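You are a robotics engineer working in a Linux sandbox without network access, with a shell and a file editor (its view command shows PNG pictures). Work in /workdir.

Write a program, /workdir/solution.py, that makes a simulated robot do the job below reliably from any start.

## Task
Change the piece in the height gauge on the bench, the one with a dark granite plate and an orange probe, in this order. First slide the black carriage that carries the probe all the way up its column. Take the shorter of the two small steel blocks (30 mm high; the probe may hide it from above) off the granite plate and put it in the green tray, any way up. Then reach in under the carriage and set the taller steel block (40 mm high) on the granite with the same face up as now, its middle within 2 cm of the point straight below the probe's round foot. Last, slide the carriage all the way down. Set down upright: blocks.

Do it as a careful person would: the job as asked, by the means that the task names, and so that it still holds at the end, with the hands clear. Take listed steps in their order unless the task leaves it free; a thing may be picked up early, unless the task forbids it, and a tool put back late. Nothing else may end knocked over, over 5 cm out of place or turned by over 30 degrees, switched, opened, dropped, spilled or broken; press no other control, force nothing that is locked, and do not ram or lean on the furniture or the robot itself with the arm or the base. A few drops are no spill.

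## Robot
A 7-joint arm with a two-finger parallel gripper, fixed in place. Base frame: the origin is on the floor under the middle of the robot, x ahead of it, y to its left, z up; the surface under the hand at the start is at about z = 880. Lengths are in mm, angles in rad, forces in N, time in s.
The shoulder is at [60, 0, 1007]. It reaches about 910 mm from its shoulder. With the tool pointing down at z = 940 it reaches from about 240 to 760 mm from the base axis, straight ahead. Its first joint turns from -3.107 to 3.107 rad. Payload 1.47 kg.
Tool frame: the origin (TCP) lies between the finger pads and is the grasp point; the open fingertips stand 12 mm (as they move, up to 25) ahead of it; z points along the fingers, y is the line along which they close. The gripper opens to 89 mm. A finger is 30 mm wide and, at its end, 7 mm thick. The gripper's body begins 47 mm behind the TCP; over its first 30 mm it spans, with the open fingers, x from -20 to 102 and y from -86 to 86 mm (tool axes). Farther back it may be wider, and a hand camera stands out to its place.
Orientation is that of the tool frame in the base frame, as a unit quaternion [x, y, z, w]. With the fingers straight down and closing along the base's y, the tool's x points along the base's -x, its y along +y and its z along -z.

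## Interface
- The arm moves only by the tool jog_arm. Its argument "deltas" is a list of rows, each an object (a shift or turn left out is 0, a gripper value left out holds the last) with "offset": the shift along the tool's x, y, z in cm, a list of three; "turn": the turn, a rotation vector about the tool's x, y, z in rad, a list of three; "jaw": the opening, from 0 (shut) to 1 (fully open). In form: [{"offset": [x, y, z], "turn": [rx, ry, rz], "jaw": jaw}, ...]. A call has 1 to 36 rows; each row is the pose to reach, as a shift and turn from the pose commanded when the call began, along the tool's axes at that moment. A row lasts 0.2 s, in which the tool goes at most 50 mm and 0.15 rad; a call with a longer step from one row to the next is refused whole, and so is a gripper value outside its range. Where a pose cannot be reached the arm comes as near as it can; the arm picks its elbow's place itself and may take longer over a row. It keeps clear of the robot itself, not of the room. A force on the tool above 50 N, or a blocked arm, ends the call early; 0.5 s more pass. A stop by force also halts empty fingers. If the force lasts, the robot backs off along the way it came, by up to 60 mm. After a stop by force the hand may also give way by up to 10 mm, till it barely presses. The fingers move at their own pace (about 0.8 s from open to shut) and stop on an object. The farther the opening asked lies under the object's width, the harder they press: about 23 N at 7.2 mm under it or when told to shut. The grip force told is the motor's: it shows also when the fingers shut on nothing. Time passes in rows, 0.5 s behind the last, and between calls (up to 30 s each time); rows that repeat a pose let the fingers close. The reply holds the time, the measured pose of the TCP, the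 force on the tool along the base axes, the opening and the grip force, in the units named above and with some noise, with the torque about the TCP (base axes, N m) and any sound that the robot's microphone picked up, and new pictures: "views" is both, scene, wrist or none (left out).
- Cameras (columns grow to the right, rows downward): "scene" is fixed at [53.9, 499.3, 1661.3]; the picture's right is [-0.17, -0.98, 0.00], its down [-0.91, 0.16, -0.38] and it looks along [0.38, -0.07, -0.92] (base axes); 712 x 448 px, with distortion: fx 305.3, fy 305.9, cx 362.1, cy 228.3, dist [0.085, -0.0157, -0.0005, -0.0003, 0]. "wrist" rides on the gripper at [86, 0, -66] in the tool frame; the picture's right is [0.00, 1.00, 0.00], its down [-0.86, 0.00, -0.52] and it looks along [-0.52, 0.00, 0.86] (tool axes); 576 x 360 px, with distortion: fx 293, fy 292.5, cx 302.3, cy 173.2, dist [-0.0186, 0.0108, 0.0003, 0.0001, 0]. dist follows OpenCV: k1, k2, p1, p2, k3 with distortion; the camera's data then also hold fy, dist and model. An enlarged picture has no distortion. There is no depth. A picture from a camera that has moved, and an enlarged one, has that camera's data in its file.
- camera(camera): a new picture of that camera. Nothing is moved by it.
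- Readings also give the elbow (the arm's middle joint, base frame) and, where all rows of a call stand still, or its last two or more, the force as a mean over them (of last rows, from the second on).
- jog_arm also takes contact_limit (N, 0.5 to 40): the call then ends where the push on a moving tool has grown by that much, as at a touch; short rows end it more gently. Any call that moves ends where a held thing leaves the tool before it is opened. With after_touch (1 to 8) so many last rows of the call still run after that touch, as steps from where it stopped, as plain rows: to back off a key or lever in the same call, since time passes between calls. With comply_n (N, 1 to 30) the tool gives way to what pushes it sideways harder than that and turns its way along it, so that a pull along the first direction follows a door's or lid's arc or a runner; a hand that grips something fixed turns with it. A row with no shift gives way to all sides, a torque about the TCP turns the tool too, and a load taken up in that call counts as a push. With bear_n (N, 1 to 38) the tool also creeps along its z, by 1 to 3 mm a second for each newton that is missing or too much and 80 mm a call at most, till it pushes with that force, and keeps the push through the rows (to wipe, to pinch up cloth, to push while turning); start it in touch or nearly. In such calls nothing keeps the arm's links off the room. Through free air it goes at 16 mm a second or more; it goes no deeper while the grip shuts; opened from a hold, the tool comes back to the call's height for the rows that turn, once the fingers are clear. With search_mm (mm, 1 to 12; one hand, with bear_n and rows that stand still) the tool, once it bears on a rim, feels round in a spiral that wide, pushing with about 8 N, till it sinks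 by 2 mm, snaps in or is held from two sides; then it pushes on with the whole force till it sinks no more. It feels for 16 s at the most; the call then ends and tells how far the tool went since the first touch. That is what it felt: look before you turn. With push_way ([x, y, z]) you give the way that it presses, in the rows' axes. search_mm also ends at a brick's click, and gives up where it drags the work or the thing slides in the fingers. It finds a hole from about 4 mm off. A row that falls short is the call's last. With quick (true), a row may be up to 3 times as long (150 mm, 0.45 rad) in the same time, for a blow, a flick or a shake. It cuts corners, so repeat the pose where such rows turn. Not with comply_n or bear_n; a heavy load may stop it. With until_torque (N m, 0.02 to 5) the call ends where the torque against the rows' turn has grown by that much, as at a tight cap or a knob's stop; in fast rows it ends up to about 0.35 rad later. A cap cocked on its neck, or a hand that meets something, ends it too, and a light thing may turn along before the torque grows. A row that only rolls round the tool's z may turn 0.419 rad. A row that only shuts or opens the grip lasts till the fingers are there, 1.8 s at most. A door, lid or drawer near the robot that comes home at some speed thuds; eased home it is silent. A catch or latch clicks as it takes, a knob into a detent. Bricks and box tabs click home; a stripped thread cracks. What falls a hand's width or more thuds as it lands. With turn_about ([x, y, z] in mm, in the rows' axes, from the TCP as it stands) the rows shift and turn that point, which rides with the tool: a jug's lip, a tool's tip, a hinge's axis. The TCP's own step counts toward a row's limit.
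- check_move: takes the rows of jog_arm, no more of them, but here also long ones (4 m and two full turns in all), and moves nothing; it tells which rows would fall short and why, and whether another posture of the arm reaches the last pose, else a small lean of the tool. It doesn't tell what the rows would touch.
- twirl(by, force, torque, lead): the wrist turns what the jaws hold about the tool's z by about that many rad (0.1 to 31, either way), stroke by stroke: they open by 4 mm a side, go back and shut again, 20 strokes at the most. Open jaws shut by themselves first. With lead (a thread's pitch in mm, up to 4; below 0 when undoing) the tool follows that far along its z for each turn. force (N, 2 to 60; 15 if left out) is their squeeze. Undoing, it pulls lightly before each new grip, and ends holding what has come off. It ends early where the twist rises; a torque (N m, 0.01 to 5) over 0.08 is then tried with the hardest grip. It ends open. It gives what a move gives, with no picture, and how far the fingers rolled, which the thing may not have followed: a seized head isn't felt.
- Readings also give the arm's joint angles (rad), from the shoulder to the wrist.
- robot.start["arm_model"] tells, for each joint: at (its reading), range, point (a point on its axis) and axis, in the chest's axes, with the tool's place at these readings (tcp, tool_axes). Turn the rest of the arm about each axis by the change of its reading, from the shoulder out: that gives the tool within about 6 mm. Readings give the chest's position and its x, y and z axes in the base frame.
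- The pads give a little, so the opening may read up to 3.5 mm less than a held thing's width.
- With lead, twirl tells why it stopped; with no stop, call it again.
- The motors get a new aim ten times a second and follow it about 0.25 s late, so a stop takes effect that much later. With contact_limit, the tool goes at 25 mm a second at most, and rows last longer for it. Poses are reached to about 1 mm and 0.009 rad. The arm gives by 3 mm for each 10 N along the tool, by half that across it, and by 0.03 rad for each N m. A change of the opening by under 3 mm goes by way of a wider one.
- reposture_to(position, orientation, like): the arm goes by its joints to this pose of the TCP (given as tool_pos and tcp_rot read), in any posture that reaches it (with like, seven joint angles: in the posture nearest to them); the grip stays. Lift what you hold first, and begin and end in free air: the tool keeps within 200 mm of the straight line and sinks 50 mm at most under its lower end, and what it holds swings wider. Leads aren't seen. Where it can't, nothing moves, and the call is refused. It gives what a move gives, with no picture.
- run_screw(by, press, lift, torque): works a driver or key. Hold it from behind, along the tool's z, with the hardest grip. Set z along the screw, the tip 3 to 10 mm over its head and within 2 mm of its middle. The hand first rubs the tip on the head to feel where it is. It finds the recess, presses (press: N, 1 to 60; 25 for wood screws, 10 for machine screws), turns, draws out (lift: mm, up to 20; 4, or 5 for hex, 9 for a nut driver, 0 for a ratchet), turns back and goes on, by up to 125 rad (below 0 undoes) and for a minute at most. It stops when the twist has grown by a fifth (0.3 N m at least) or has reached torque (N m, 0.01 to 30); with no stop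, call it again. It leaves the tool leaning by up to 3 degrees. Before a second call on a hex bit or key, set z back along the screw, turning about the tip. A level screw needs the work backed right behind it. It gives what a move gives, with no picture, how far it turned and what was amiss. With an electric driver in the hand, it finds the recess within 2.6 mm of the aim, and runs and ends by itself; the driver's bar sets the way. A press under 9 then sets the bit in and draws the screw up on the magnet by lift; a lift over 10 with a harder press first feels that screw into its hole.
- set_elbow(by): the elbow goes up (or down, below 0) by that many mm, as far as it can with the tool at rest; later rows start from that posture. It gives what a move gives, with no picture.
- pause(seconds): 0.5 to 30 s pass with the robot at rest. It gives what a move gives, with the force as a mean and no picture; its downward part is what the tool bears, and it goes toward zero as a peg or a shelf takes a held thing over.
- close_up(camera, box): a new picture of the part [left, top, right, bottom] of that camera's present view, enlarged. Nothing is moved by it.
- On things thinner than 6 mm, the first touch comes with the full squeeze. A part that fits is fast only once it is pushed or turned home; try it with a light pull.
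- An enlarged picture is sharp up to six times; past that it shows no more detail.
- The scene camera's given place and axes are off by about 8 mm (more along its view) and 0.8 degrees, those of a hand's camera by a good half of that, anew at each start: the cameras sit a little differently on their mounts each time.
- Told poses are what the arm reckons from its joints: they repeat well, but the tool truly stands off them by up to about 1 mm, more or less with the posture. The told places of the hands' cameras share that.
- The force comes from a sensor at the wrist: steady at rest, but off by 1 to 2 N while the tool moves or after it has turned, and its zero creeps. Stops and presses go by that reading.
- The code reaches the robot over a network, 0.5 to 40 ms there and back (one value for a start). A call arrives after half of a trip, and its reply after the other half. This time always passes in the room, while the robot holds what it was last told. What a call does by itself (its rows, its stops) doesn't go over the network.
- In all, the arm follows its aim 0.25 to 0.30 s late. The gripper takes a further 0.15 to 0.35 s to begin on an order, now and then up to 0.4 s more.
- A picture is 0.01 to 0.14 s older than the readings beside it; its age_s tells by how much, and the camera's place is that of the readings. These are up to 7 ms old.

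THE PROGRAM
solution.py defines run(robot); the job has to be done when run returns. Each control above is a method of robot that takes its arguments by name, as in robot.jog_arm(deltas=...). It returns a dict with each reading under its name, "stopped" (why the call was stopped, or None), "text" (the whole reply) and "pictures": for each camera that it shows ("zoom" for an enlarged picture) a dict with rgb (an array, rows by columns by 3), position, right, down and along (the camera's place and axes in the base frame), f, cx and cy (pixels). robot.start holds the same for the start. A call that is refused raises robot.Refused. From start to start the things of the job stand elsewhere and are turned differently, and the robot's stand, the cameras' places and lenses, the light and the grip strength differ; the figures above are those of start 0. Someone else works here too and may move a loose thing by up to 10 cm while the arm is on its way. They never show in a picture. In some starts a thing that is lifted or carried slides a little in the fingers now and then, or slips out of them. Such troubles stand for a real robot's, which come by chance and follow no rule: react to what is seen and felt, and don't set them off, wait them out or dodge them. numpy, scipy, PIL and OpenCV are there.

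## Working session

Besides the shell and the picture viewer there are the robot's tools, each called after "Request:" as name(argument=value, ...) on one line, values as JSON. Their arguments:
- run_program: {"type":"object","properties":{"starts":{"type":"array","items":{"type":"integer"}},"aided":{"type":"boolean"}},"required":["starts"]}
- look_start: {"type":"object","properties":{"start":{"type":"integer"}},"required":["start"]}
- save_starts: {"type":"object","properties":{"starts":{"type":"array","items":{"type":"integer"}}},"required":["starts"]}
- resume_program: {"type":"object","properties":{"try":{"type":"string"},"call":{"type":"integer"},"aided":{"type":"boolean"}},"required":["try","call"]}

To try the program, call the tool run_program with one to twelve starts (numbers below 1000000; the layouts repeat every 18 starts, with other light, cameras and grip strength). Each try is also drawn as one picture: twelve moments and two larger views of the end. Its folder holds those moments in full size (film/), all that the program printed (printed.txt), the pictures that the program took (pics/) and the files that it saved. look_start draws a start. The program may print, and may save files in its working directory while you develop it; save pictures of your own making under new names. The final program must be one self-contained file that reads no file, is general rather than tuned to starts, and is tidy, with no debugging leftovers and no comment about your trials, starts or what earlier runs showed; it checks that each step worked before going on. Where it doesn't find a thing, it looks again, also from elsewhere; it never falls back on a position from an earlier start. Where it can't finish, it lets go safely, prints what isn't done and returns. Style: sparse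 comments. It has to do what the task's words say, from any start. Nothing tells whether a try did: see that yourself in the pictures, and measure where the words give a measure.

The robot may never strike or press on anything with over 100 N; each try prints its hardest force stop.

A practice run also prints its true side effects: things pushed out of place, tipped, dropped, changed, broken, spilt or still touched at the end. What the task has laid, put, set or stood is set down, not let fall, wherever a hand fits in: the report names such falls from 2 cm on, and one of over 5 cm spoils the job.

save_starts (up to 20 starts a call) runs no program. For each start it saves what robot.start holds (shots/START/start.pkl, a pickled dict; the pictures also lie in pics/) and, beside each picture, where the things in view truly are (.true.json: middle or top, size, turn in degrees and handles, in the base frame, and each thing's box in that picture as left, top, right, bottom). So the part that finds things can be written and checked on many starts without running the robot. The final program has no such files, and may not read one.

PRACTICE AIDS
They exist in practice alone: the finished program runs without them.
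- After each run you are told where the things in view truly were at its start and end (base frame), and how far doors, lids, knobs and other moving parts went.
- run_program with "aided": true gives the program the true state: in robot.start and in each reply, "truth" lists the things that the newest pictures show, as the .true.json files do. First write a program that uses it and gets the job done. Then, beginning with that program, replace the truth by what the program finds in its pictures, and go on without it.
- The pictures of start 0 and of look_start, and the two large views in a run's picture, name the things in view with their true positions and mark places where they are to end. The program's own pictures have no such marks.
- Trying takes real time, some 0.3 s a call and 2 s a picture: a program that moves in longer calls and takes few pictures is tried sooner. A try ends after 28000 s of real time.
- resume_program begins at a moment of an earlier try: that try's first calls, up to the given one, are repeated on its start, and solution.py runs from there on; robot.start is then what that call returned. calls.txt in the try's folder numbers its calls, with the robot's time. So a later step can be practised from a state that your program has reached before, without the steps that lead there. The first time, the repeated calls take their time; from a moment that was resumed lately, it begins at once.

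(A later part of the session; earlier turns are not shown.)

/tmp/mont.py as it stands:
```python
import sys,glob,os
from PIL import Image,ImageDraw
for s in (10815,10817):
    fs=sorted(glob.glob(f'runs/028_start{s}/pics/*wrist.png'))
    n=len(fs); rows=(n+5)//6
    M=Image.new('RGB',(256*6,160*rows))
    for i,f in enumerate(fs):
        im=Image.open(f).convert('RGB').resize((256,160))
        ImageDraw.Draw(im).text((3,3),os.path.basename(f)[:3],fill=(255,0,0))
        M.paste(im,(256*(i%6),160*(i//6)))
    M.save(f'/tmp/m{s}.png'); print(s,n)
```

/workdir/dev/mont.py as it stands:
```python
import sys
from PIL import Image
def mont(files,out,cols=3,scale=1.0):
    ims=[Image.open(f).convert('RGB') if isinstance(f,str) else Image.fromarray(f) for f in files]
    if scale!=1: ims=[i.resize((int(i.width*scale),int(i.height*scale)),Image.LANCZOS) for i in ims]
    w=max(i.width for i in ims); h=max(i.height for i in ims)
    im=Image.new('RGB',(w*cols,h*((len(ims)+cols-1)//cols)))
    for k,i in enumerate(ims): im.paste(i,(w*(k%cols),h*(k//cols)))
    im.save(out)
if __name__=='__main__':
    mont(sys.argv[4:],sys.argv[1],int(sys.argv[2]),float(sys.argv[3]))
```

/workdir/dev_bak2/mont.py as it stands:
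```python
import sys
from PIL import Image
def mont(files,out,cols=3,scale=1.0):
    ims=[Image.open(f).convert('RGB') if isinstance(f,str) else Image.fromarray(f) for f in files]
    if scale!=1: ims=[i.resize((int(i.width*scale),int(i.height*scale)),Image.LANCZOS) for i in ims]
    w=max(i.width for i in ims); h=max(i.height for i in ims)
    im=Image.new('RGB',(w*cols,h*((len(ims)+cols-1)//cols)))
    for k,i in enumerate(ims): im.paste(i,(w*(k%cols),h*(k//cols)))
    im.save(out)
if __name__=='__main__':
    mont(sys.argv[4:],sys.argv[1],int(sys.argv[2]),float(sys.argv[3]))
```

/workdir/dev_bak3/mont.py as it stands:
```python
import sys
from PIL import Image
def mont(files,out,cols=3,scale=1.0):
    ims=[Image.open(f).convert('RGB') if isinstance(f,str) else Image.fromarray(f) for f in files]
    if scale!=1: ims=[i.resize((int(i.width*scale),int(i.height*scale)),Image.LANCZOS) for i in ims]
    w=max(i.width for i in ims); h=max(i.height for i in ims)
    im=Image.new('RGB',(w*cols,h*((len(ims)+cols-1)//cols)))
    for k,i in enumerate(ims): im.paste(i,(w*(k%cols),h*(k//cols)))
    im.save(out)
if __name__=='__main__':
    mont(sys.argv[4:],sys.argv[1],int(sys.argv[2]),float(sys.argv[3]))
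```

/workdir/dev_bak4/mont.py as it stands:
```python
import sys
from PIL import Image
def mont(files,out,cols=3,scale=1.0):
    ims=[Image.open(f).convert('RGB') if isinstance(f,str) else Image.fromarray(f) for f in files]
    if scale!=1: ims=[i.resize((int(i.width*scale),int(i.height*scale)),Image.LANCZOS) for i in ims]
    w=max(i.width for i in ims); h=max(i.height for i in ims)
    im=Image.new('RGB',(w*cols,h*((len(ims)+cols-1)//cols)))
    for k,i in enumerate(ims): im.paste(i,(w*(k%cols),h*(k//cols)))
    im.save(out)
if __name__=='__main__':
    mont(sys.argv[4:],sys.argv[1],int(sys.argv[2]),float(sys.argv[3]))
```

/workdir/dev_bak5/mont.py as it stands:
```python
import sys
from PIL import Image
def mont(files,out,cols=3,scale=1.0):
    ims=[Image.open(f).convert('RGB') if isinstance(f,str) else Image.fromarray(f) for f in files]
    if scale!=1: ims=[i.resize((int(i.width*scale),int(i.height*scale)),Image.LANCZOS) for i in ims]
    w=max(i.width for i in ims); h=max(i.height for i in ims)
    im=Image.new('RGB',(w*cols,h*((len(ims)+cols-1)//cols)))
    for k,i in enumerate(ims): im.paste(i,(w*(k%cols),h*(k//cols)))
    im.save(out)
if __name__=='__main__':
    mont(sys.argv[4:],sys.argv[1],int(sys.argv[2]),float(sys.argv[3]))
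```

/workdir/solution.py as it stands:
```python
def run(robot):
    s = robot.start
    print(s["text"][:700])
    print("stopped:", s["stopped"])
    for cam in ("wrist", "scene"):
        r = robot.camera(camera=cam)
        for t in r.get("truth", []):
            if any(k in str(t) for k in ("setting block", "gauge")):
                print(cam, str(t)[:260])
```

Request:
resume_program(try="028_start10817", call=138, aided=true)

```text
start 10817: the program ran to its end; ended at 194 s after 2 calls; force stops 0; side effects: setting block tipped; comparator carriage was not taken as far as it goes; picture: runs/030_start10817/film.png
truly, at the start (base frame, mm): probe carriage middle [452.0, 667.0, 1107.0], slid to 40.0 (shut 0.0, open 90.0); setting block middle [418.0, 636.0, 945.0], turned -176.0 degrees; parts tray middle [27.0, 447.0, 905.0], turned 47.0 degrees; setting block middle [280.0, 250.0, 900.0], turned -19.0 degrees; probe spot top [410.0, 622.0, 930.0], turned -45.0 degrees
truly, at the end (base frame, mm): probe carriage middle [452.0, 667.0, 1147.0], slid to -0.0 (shut 0.0, open 90.0); setting block middle [33.0, 447.0, 899.0], turned -176.0 degrees; parts tray middle [27.0, 447.0, 905.0], turned 47.0 degrees; setting block middle [270.0, 285.0, 895.0], turned -32.0 degrees; probe spot top [410.0, 622.0, 930.0], turned -45.0 degrees; probe plunger middle [410.0, 622.0, 1042.0], slid to -0.0 (shut 0.0, open 60.0); calibration pallet middle [108.0, 780.0, 953.0], turned -45.0 degrees; rubber stamp middle [622.0, 453.0, 919.0], turned -45.0 degrees; parts brush middle [502.0, 884.0, 897.0], turned 43.0 degrees; route card middle [491.0, 272.0, 880.0], turned -42.0 degrees; fixture pallet middle [337.0, 1009.0, 1065.0], turned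 -45.0 degrees; cast housing middle [355.0, 1028.0, 1102.0], turned -27.0 degrees
truly, parts that move: probe carriage slides from 0 (shut) to 90 (open) mm: 40 at the start, -0 to 40 on the way, -0 at the end; probe plunger slides from 0 (shut) to 60 (open) mm: -0 at the start, -0 to -0 on the way, -0 at the end; right swing clamp of pallet twenty-three turns from 0 (shut) to 95 (open) degrees: 0 at the start, 0 to 0 on the way, 0 at the end
time: 193.6
tool_pos: [313.5, 584.5, 1033.6]
tcp_rot: [0.329, 0.944, 0.001, -0.001]
force: [-0.1, 0.0, 0.2]
torque: [0.0, -0.01, -0.01]
opening: 0.0
grasp_force: 16.4
joint angles: [1.133, 0.639, 0.052, 0.958, -0.031, 1.545, -1.295]
elbow: [149.0, 196.9, 1211.0]
joints allow a turn about the tool's z of: [4.538, -1.92]
chest position: [-0.0, 0.1, 1007.0]
chest axes: [[1.0, 0.0, 0.0], [0.0, 1.0, 0.0], [0.0, 0.0, 1.0]]
stopped: None
wrist {'name': 'setting block', 'centre': [33.0, 447.0, 899.0], 'size': [35.0, 30.0, 30.0], 'yaw': -176.0, 'tilt': 0, 'foot_top_z': [884.0, 914.0]}
wrist {'name': 'setting block', 'centre': [270.0, 285.0, 895.0], 'size': [35.0, 30.0, 40.0], 'yaw': -32.0, 'tilt': 90, 'foot_top_z': [880.0, 910.0]}
scene {'name': 'setting block', 'centre': [33.0, 447.0, 899.0], 'size': [35.0, 30.0, 30.0], 'yaw': -176.0, 'tilt': 0, 'foot_top_z': [884.0, 914.0]}
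scene {'name': 'setting block', 'centre': [270.0, 285.0, 895.0], 'size': [35.0, 30.0, 40.0], 'yaw': -32.0, 'tilt': 90, 'foot_top_z': [880.0, 910.0]}
```

```bash
cd /workdir; cp dev/solution_final_keep.py solution.py; md5sum solution.py; cmp solution.py runs/028_start10817/solution.py && echo identical
```

```text
f33958d433d156d857b4732cc9878a0d  solution.py
identical
```

Request:
run_program(starts=[12617,12615,12605])

```text
start 12617: the program ran to its end; ended at 252 s after 166 calls; force stops 0; side effects: none; picture: runs/031_start12617/film.png
truly, at the start (base frame, mm): probe carriage middle [452.0, 667.0, 1107.0], slid to 40.0 (shut 0.0, open 90.0); setting block middle [418.0, 636.0, 945.0], turned -176.0 degrees; parts tray middle [27.0, 447.0, 905.0], turned 47.0 degrees; setting block middle [280.0, 250.0, 900.0], turned -19.0 degrees; probe spot top [410.0, 622.0, 930.0], turned -45.0 degrees; probe plunger middle [410.0, 622.0, 1002.0], slid to -0.0 (shut 0.0, open 60.0)
truly, at the end (base frame, mm): probe carriage middle [452.0, 667.0, 1057.0], slid to 90.0 (shut 0.0, open 90.0); setting block middle [33.0, 447.0, 899.0], turned -176.0 degrees; parts tray middle [27.0, 447.0, 905.0], turned 47.0 degrees; setting block middle [408.0, 623.0, 950.0], turned -50.0 degrees; probe spot top [410.0, 622.0, 930.0], turned -45.0 degrees; probe plunger middle [410.0, 622.0, 992.0], slid to 40.0 (shut 0.0, open 60.0); calibration pallet middle [108.0, 780.0, 953.0], turned -45.0 degrees; zero button middle [644.0, 624.0, 985.0], slid to -0.0 (shut 0.0, open 3.0); parts brush middle [502.0, 884.0, 897.0], turned 43.0 degrees; rubber stamp middle [622.0, 453.0, 919.0], turned -45.0 degrees
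truly, parts that move: probe carriage slides from 0 (shut) to 90 (open) mm: 40 at the start, -0 to 90 on the way, 90 at the end; probe plunger slides from 0 (shut) to 60 (open) mm: -0 at the start, -0 to 40 on the way, 40 at the end; zero button slides from 0 (shut) to 3 (open) mm: -0 at the start, -0 to -0 on the way, -0 at the end; right swing clamp of pallet twenty-three turns from 0 (shut) to 95 (open) degrees: 0 at the start, 0 to 0 on the way, 0 at the end; spray bottle trigger turns from 0 (shut) to 20 (open) degrees: -0 at the start, -0 to -0 on the way, -0 at the end
Done: short block in the tray, tall block under the probe, carriage down.

start 12615: the program ran to its end; ended at 274 s after 183 calls; force stops 0; side effects: none; picture: runs/031_start12615/film.png
truly, at the start (base frame, mm): probe carriage middle [841.0, 102.0, 1107.0], slid to 40.0 (shut 0.0, open 90.0); setting block middle [776.0, 108.0, 945.0], turned -9.0 degrees; parts tray middle [361.0, 195.0, 905.0], turned 2.0 degrees; setting block middle [342.0, -209.0, 900.0], turned -135.0 degrees; probe spot top [780.0, 100.0, 930.0], turned -90.0 degrees
truly, at the end (base frame, mm): probe carriage middle [841.0, 102.0, 1057.0], slid to 90.0 (shut 0.0, open 90.0); setting block middle [365.0, 193.0, 899.0], turned -9.0 degrees; parts tray middle [361.0, 195.0, 905.0], turned 2.0 degrees; setting block middle [780.0, 99.0, 950.0], turned -106.0 degrees; probe spot top [780.0, 100.0, 930.0], turned -90.0 degrees; probe plunger middle [780.0, 100.0, 992.0], slid to 40.0 (shut 0.0, open 60.0); right swing clamp of pallet twenty-three middle [942.0, 348.0, 1134.0], turned to 0.0 degrees (shut 0.0, open 95.0); calibration pallet middle [678.0, 425.0, 953.0], turned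 -90.0 degrees; parts brush middle [1030.0, 220.0, 897.0], turned -2.0 degrees; fixture pallet middle [1001.0, 425.0, 1065.0], turned -90.0 degrees; cast housing middle [1028.0, 425.0, 1102.0], turned -72.0 degrees; rubber stamp middle [810.0, -170.0, 919.0], turned -90.0 degrees
truly, parts that move: probe carriage slides from 0 (shut) to 90 (open) mm: 40 at the start, -0 to 90 on the way, 90 at the end; probe plunger slides from 0 (shut) to 60 (open) mm: -0 at the start, -0 to 40 on the way, 40 at the end; right swing clamp of pallet twenty-three turns from 0 (shut) to 95 (open) degrees: 0 at the start, 0 to 0 on the way, 0 at the end; zero button slides from 0 (shut) to 3 (open) mm: -0 at the start, -0 to -0 on the way, -0 at the end; spray bottle trigger turns from 0 (shut) to 20 (open) degrees: -0 at the start, -0 to -0 on the way, -0 at the end; left swing clamp of pallet twenty-three turns from 0 (shut) to 95 (open) degrees: 0 at the start, 0 to 0 on the way, 0 at the end
Done: short block in the tray, tall block under the probe, carriage down.

start 12605: the program ran to its end; ended at 272 s after 179 calls; force stops 0; side effects: none; picture: runs/031_start12605/film.png
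truly, at the start (base frame, mm): probe carriage middle [593.0, 596.0, 1107.0], slid to 40.0 (shut 0.0, open 90.0); setting block middle [532.0, 549.0, 945.0], turned 72.0 degrees; parts tray middle [177.0, 389.0, 905.0], turned -45.0 degrees; setting block middle [423.0, 129.0, 900.0], turned -46.0 degrees; probe spot top [551.0, 552.0, 930.0], turned -45.0 degrees
truly, at the end (base frame, mm): probe carriage middle [593.0, 596.0, 1057.0], slid to 90.0 (shut 0.0, open 90.0); setting block middle [180.0, 391.0, 899.0], turned 82.0 degrees; parts tray middle [177.0, 389.0, 905.0], turned -45.0 degrees; setting block middle [552.0, 551.0, 950.0], turned -67.0 degrees; probe spot top [551.0, 552.0, 930.0], turned -45.0 degrees; probe plunger middle [551.0, 552.0, 992.0], slid to 40.0 (shut 0.0, open 60.0); right swing clamp of pallet twenty-three middle [491.0, 841.0, 1134.0], turned to 0.0 degrees (shut 0.0, open 95.0); calibration pallet middle [250.0, 710.0, 953.0], turned -45.0 degrees; zero button middle [786.0, 553.0, 985.0], slid to -0.0 (shut 0.0, open 3.0); parts brush middle [643.0, 813.0, 897.0], turned 43.0 degrees; fixture pallet middle [478.0, 938.0, 1065.0], turned -45.0 degrees; cast housing middle [497.0, 957.0, 1102.0], turned -27.0 degrees; rubber stamp middle [764.0, 382.0, 919.0], turned -45.0 degrees
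truly, parts that move: probe carriage slides from 0 (shut) to 90 (open) mm: 40 at the start, -0 to 90 on the way, 90 at the end; probe plunger slides from 0 (shut) to 60 (open) mm: -0 at the start, -0 to 40 on the way, 40 at the end; right swing clamp of pallet twenty-three turns from 0 (shut) to 95 (open) degrees: 0 at the start, 0 to 0 on the way, 0 at the end; zero button slides from 0 (shut) to 3 (open) mm: -0 at the start, -0 to -0 on the way, -0 at the end; spray bottle trigger turns from 0 (shut) to 20 (open) degrees: -0 at the start, -0 to -0 on the way, -0 at the end
Done: short block in the tray, tall block under the probe, carriage down.
```

```bash
cd /workdir; for s in 12617 12615 12605; do awk '{c=substr($4,1,2); m["jo"]="j"; m["pa"]=""; m["ca"]="C"; m["cl"]="Z"; m["re"]="R"; printf "%s", m[c]}' runs/031_start$s/calls.txt; echo; done; sed -i 's/(10815,10817)/(12615,12605)/; s/028_/031_/' /tmp/mont.py; python3 /tmp/mont.py
```

```text
CjCjCjRCCjjCjCZjCZjjjCjjjjjjjjjCjCZjCZjCZjjCjjjjjjjjCZjCZjCZjjCjjjCjjjjCZjRCZjCZjRCZjCZjjCjjjjjjjCZjCZjjCZjjCjjjjjjjCZjCZjCjjjjjjjjjCC
CjCjCjCCjCjCZjjCZjCjjjjjjjjjCjCZjjjjCZjjCZjjCjjjjjjjCZjCZjjCZjjCjjCZjCZjCZjjCjjjCjjjjCZjCZjCZjRCZjCZjjCjjjjjjjCZjRCZjCZjjCjjjjjjjCZjCZjCjjjjjjjjjCC
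CjCjCjCCjCjCZjCZjCjjjjjjjjjCjCZjjCZjCZjjCjjCZjCZjjCZjjCjjjjjjjCZjCZjCZjjCjjjCjjjjCZjCZjRCZjCZjCZjjCjjjjjjjCZjRCZjCZjjCjjjjjjjCZjCZjCjjjjjjjjjCC
12615 37
12605 37
```

View /tmp/m12615.png

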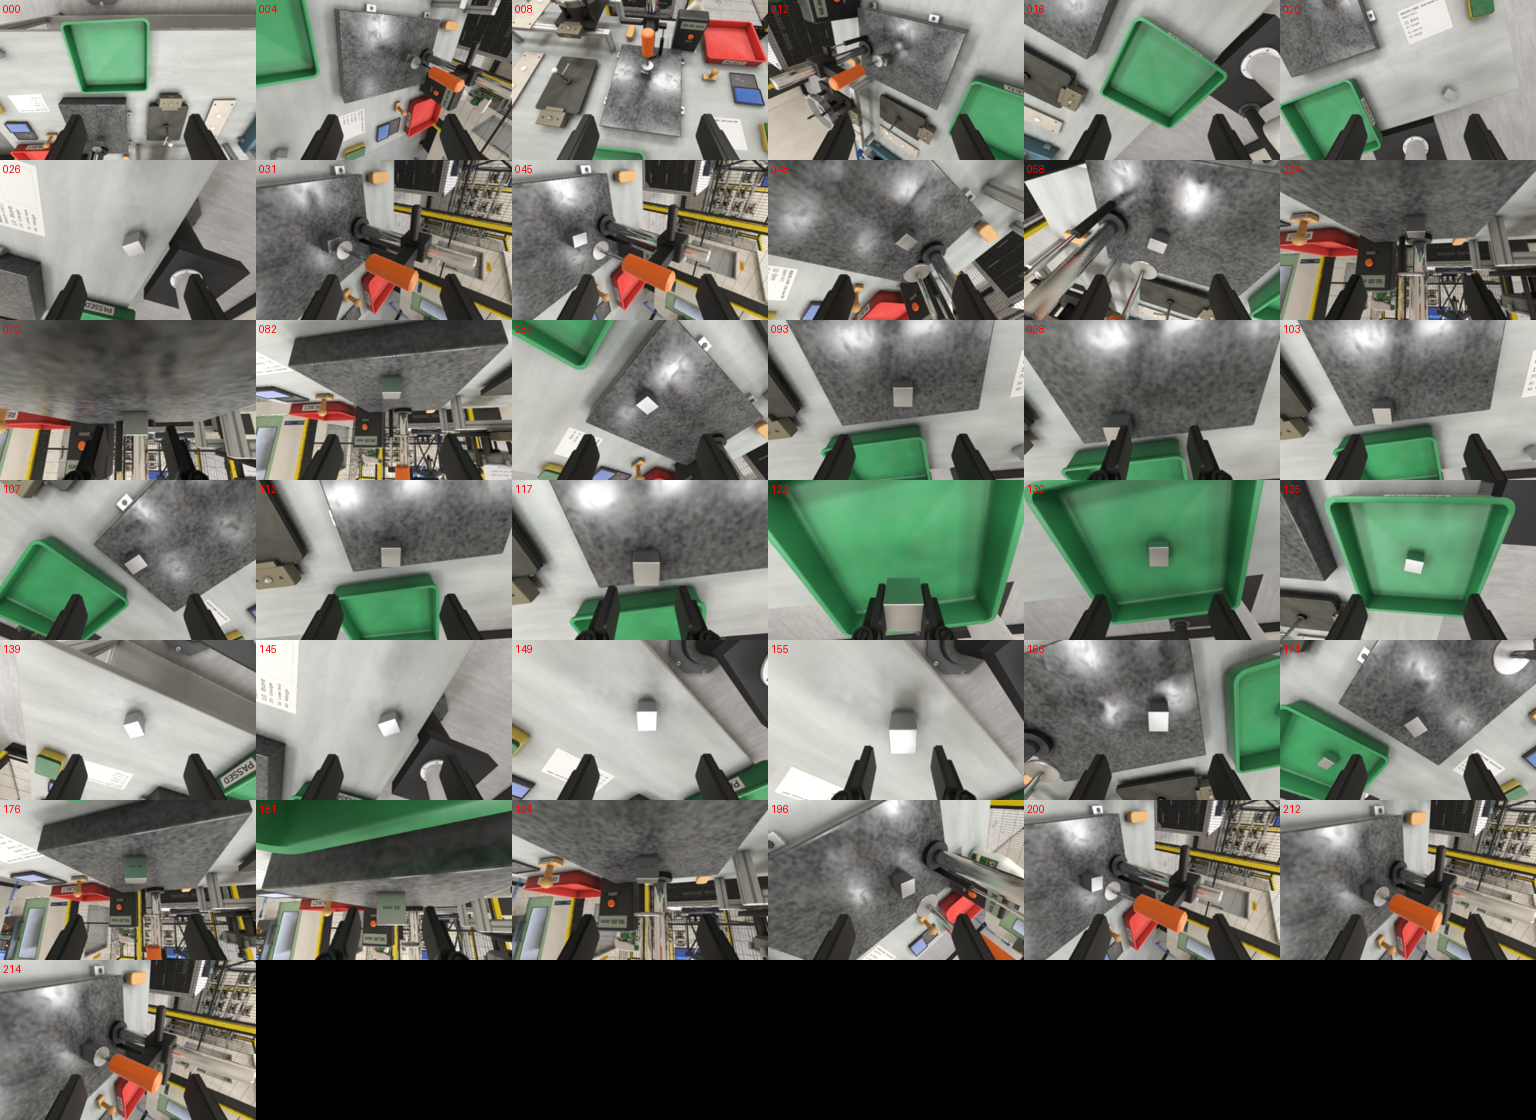

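View /tmp/m12605.png

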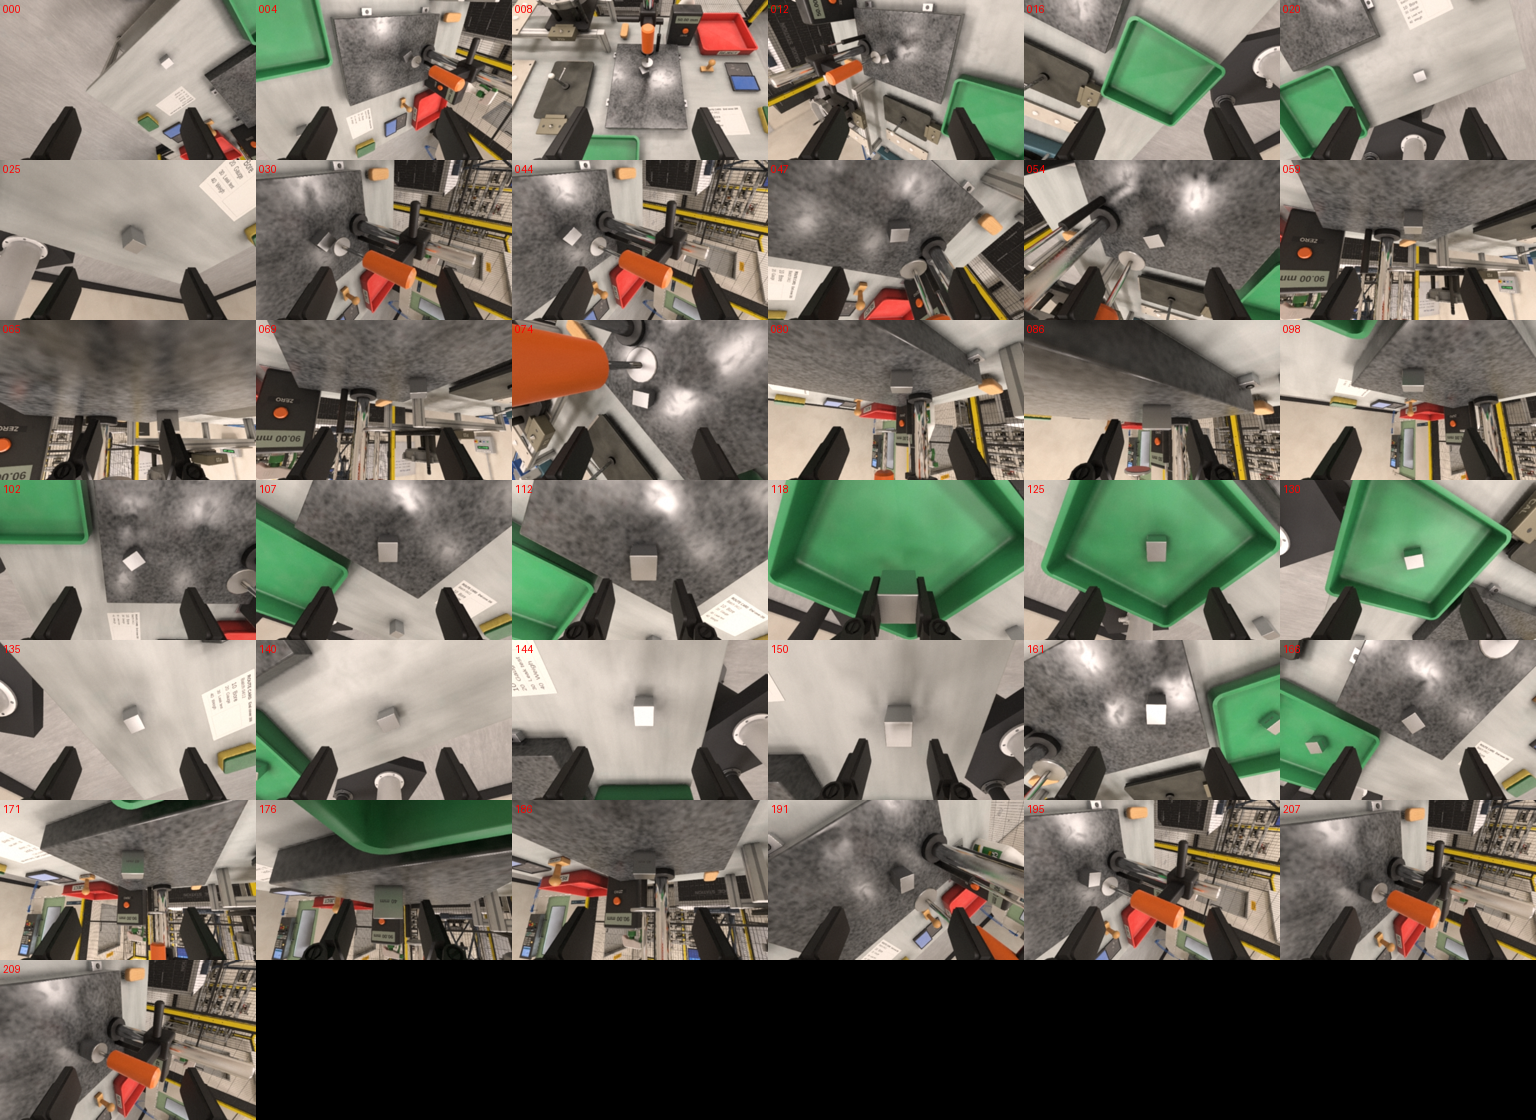

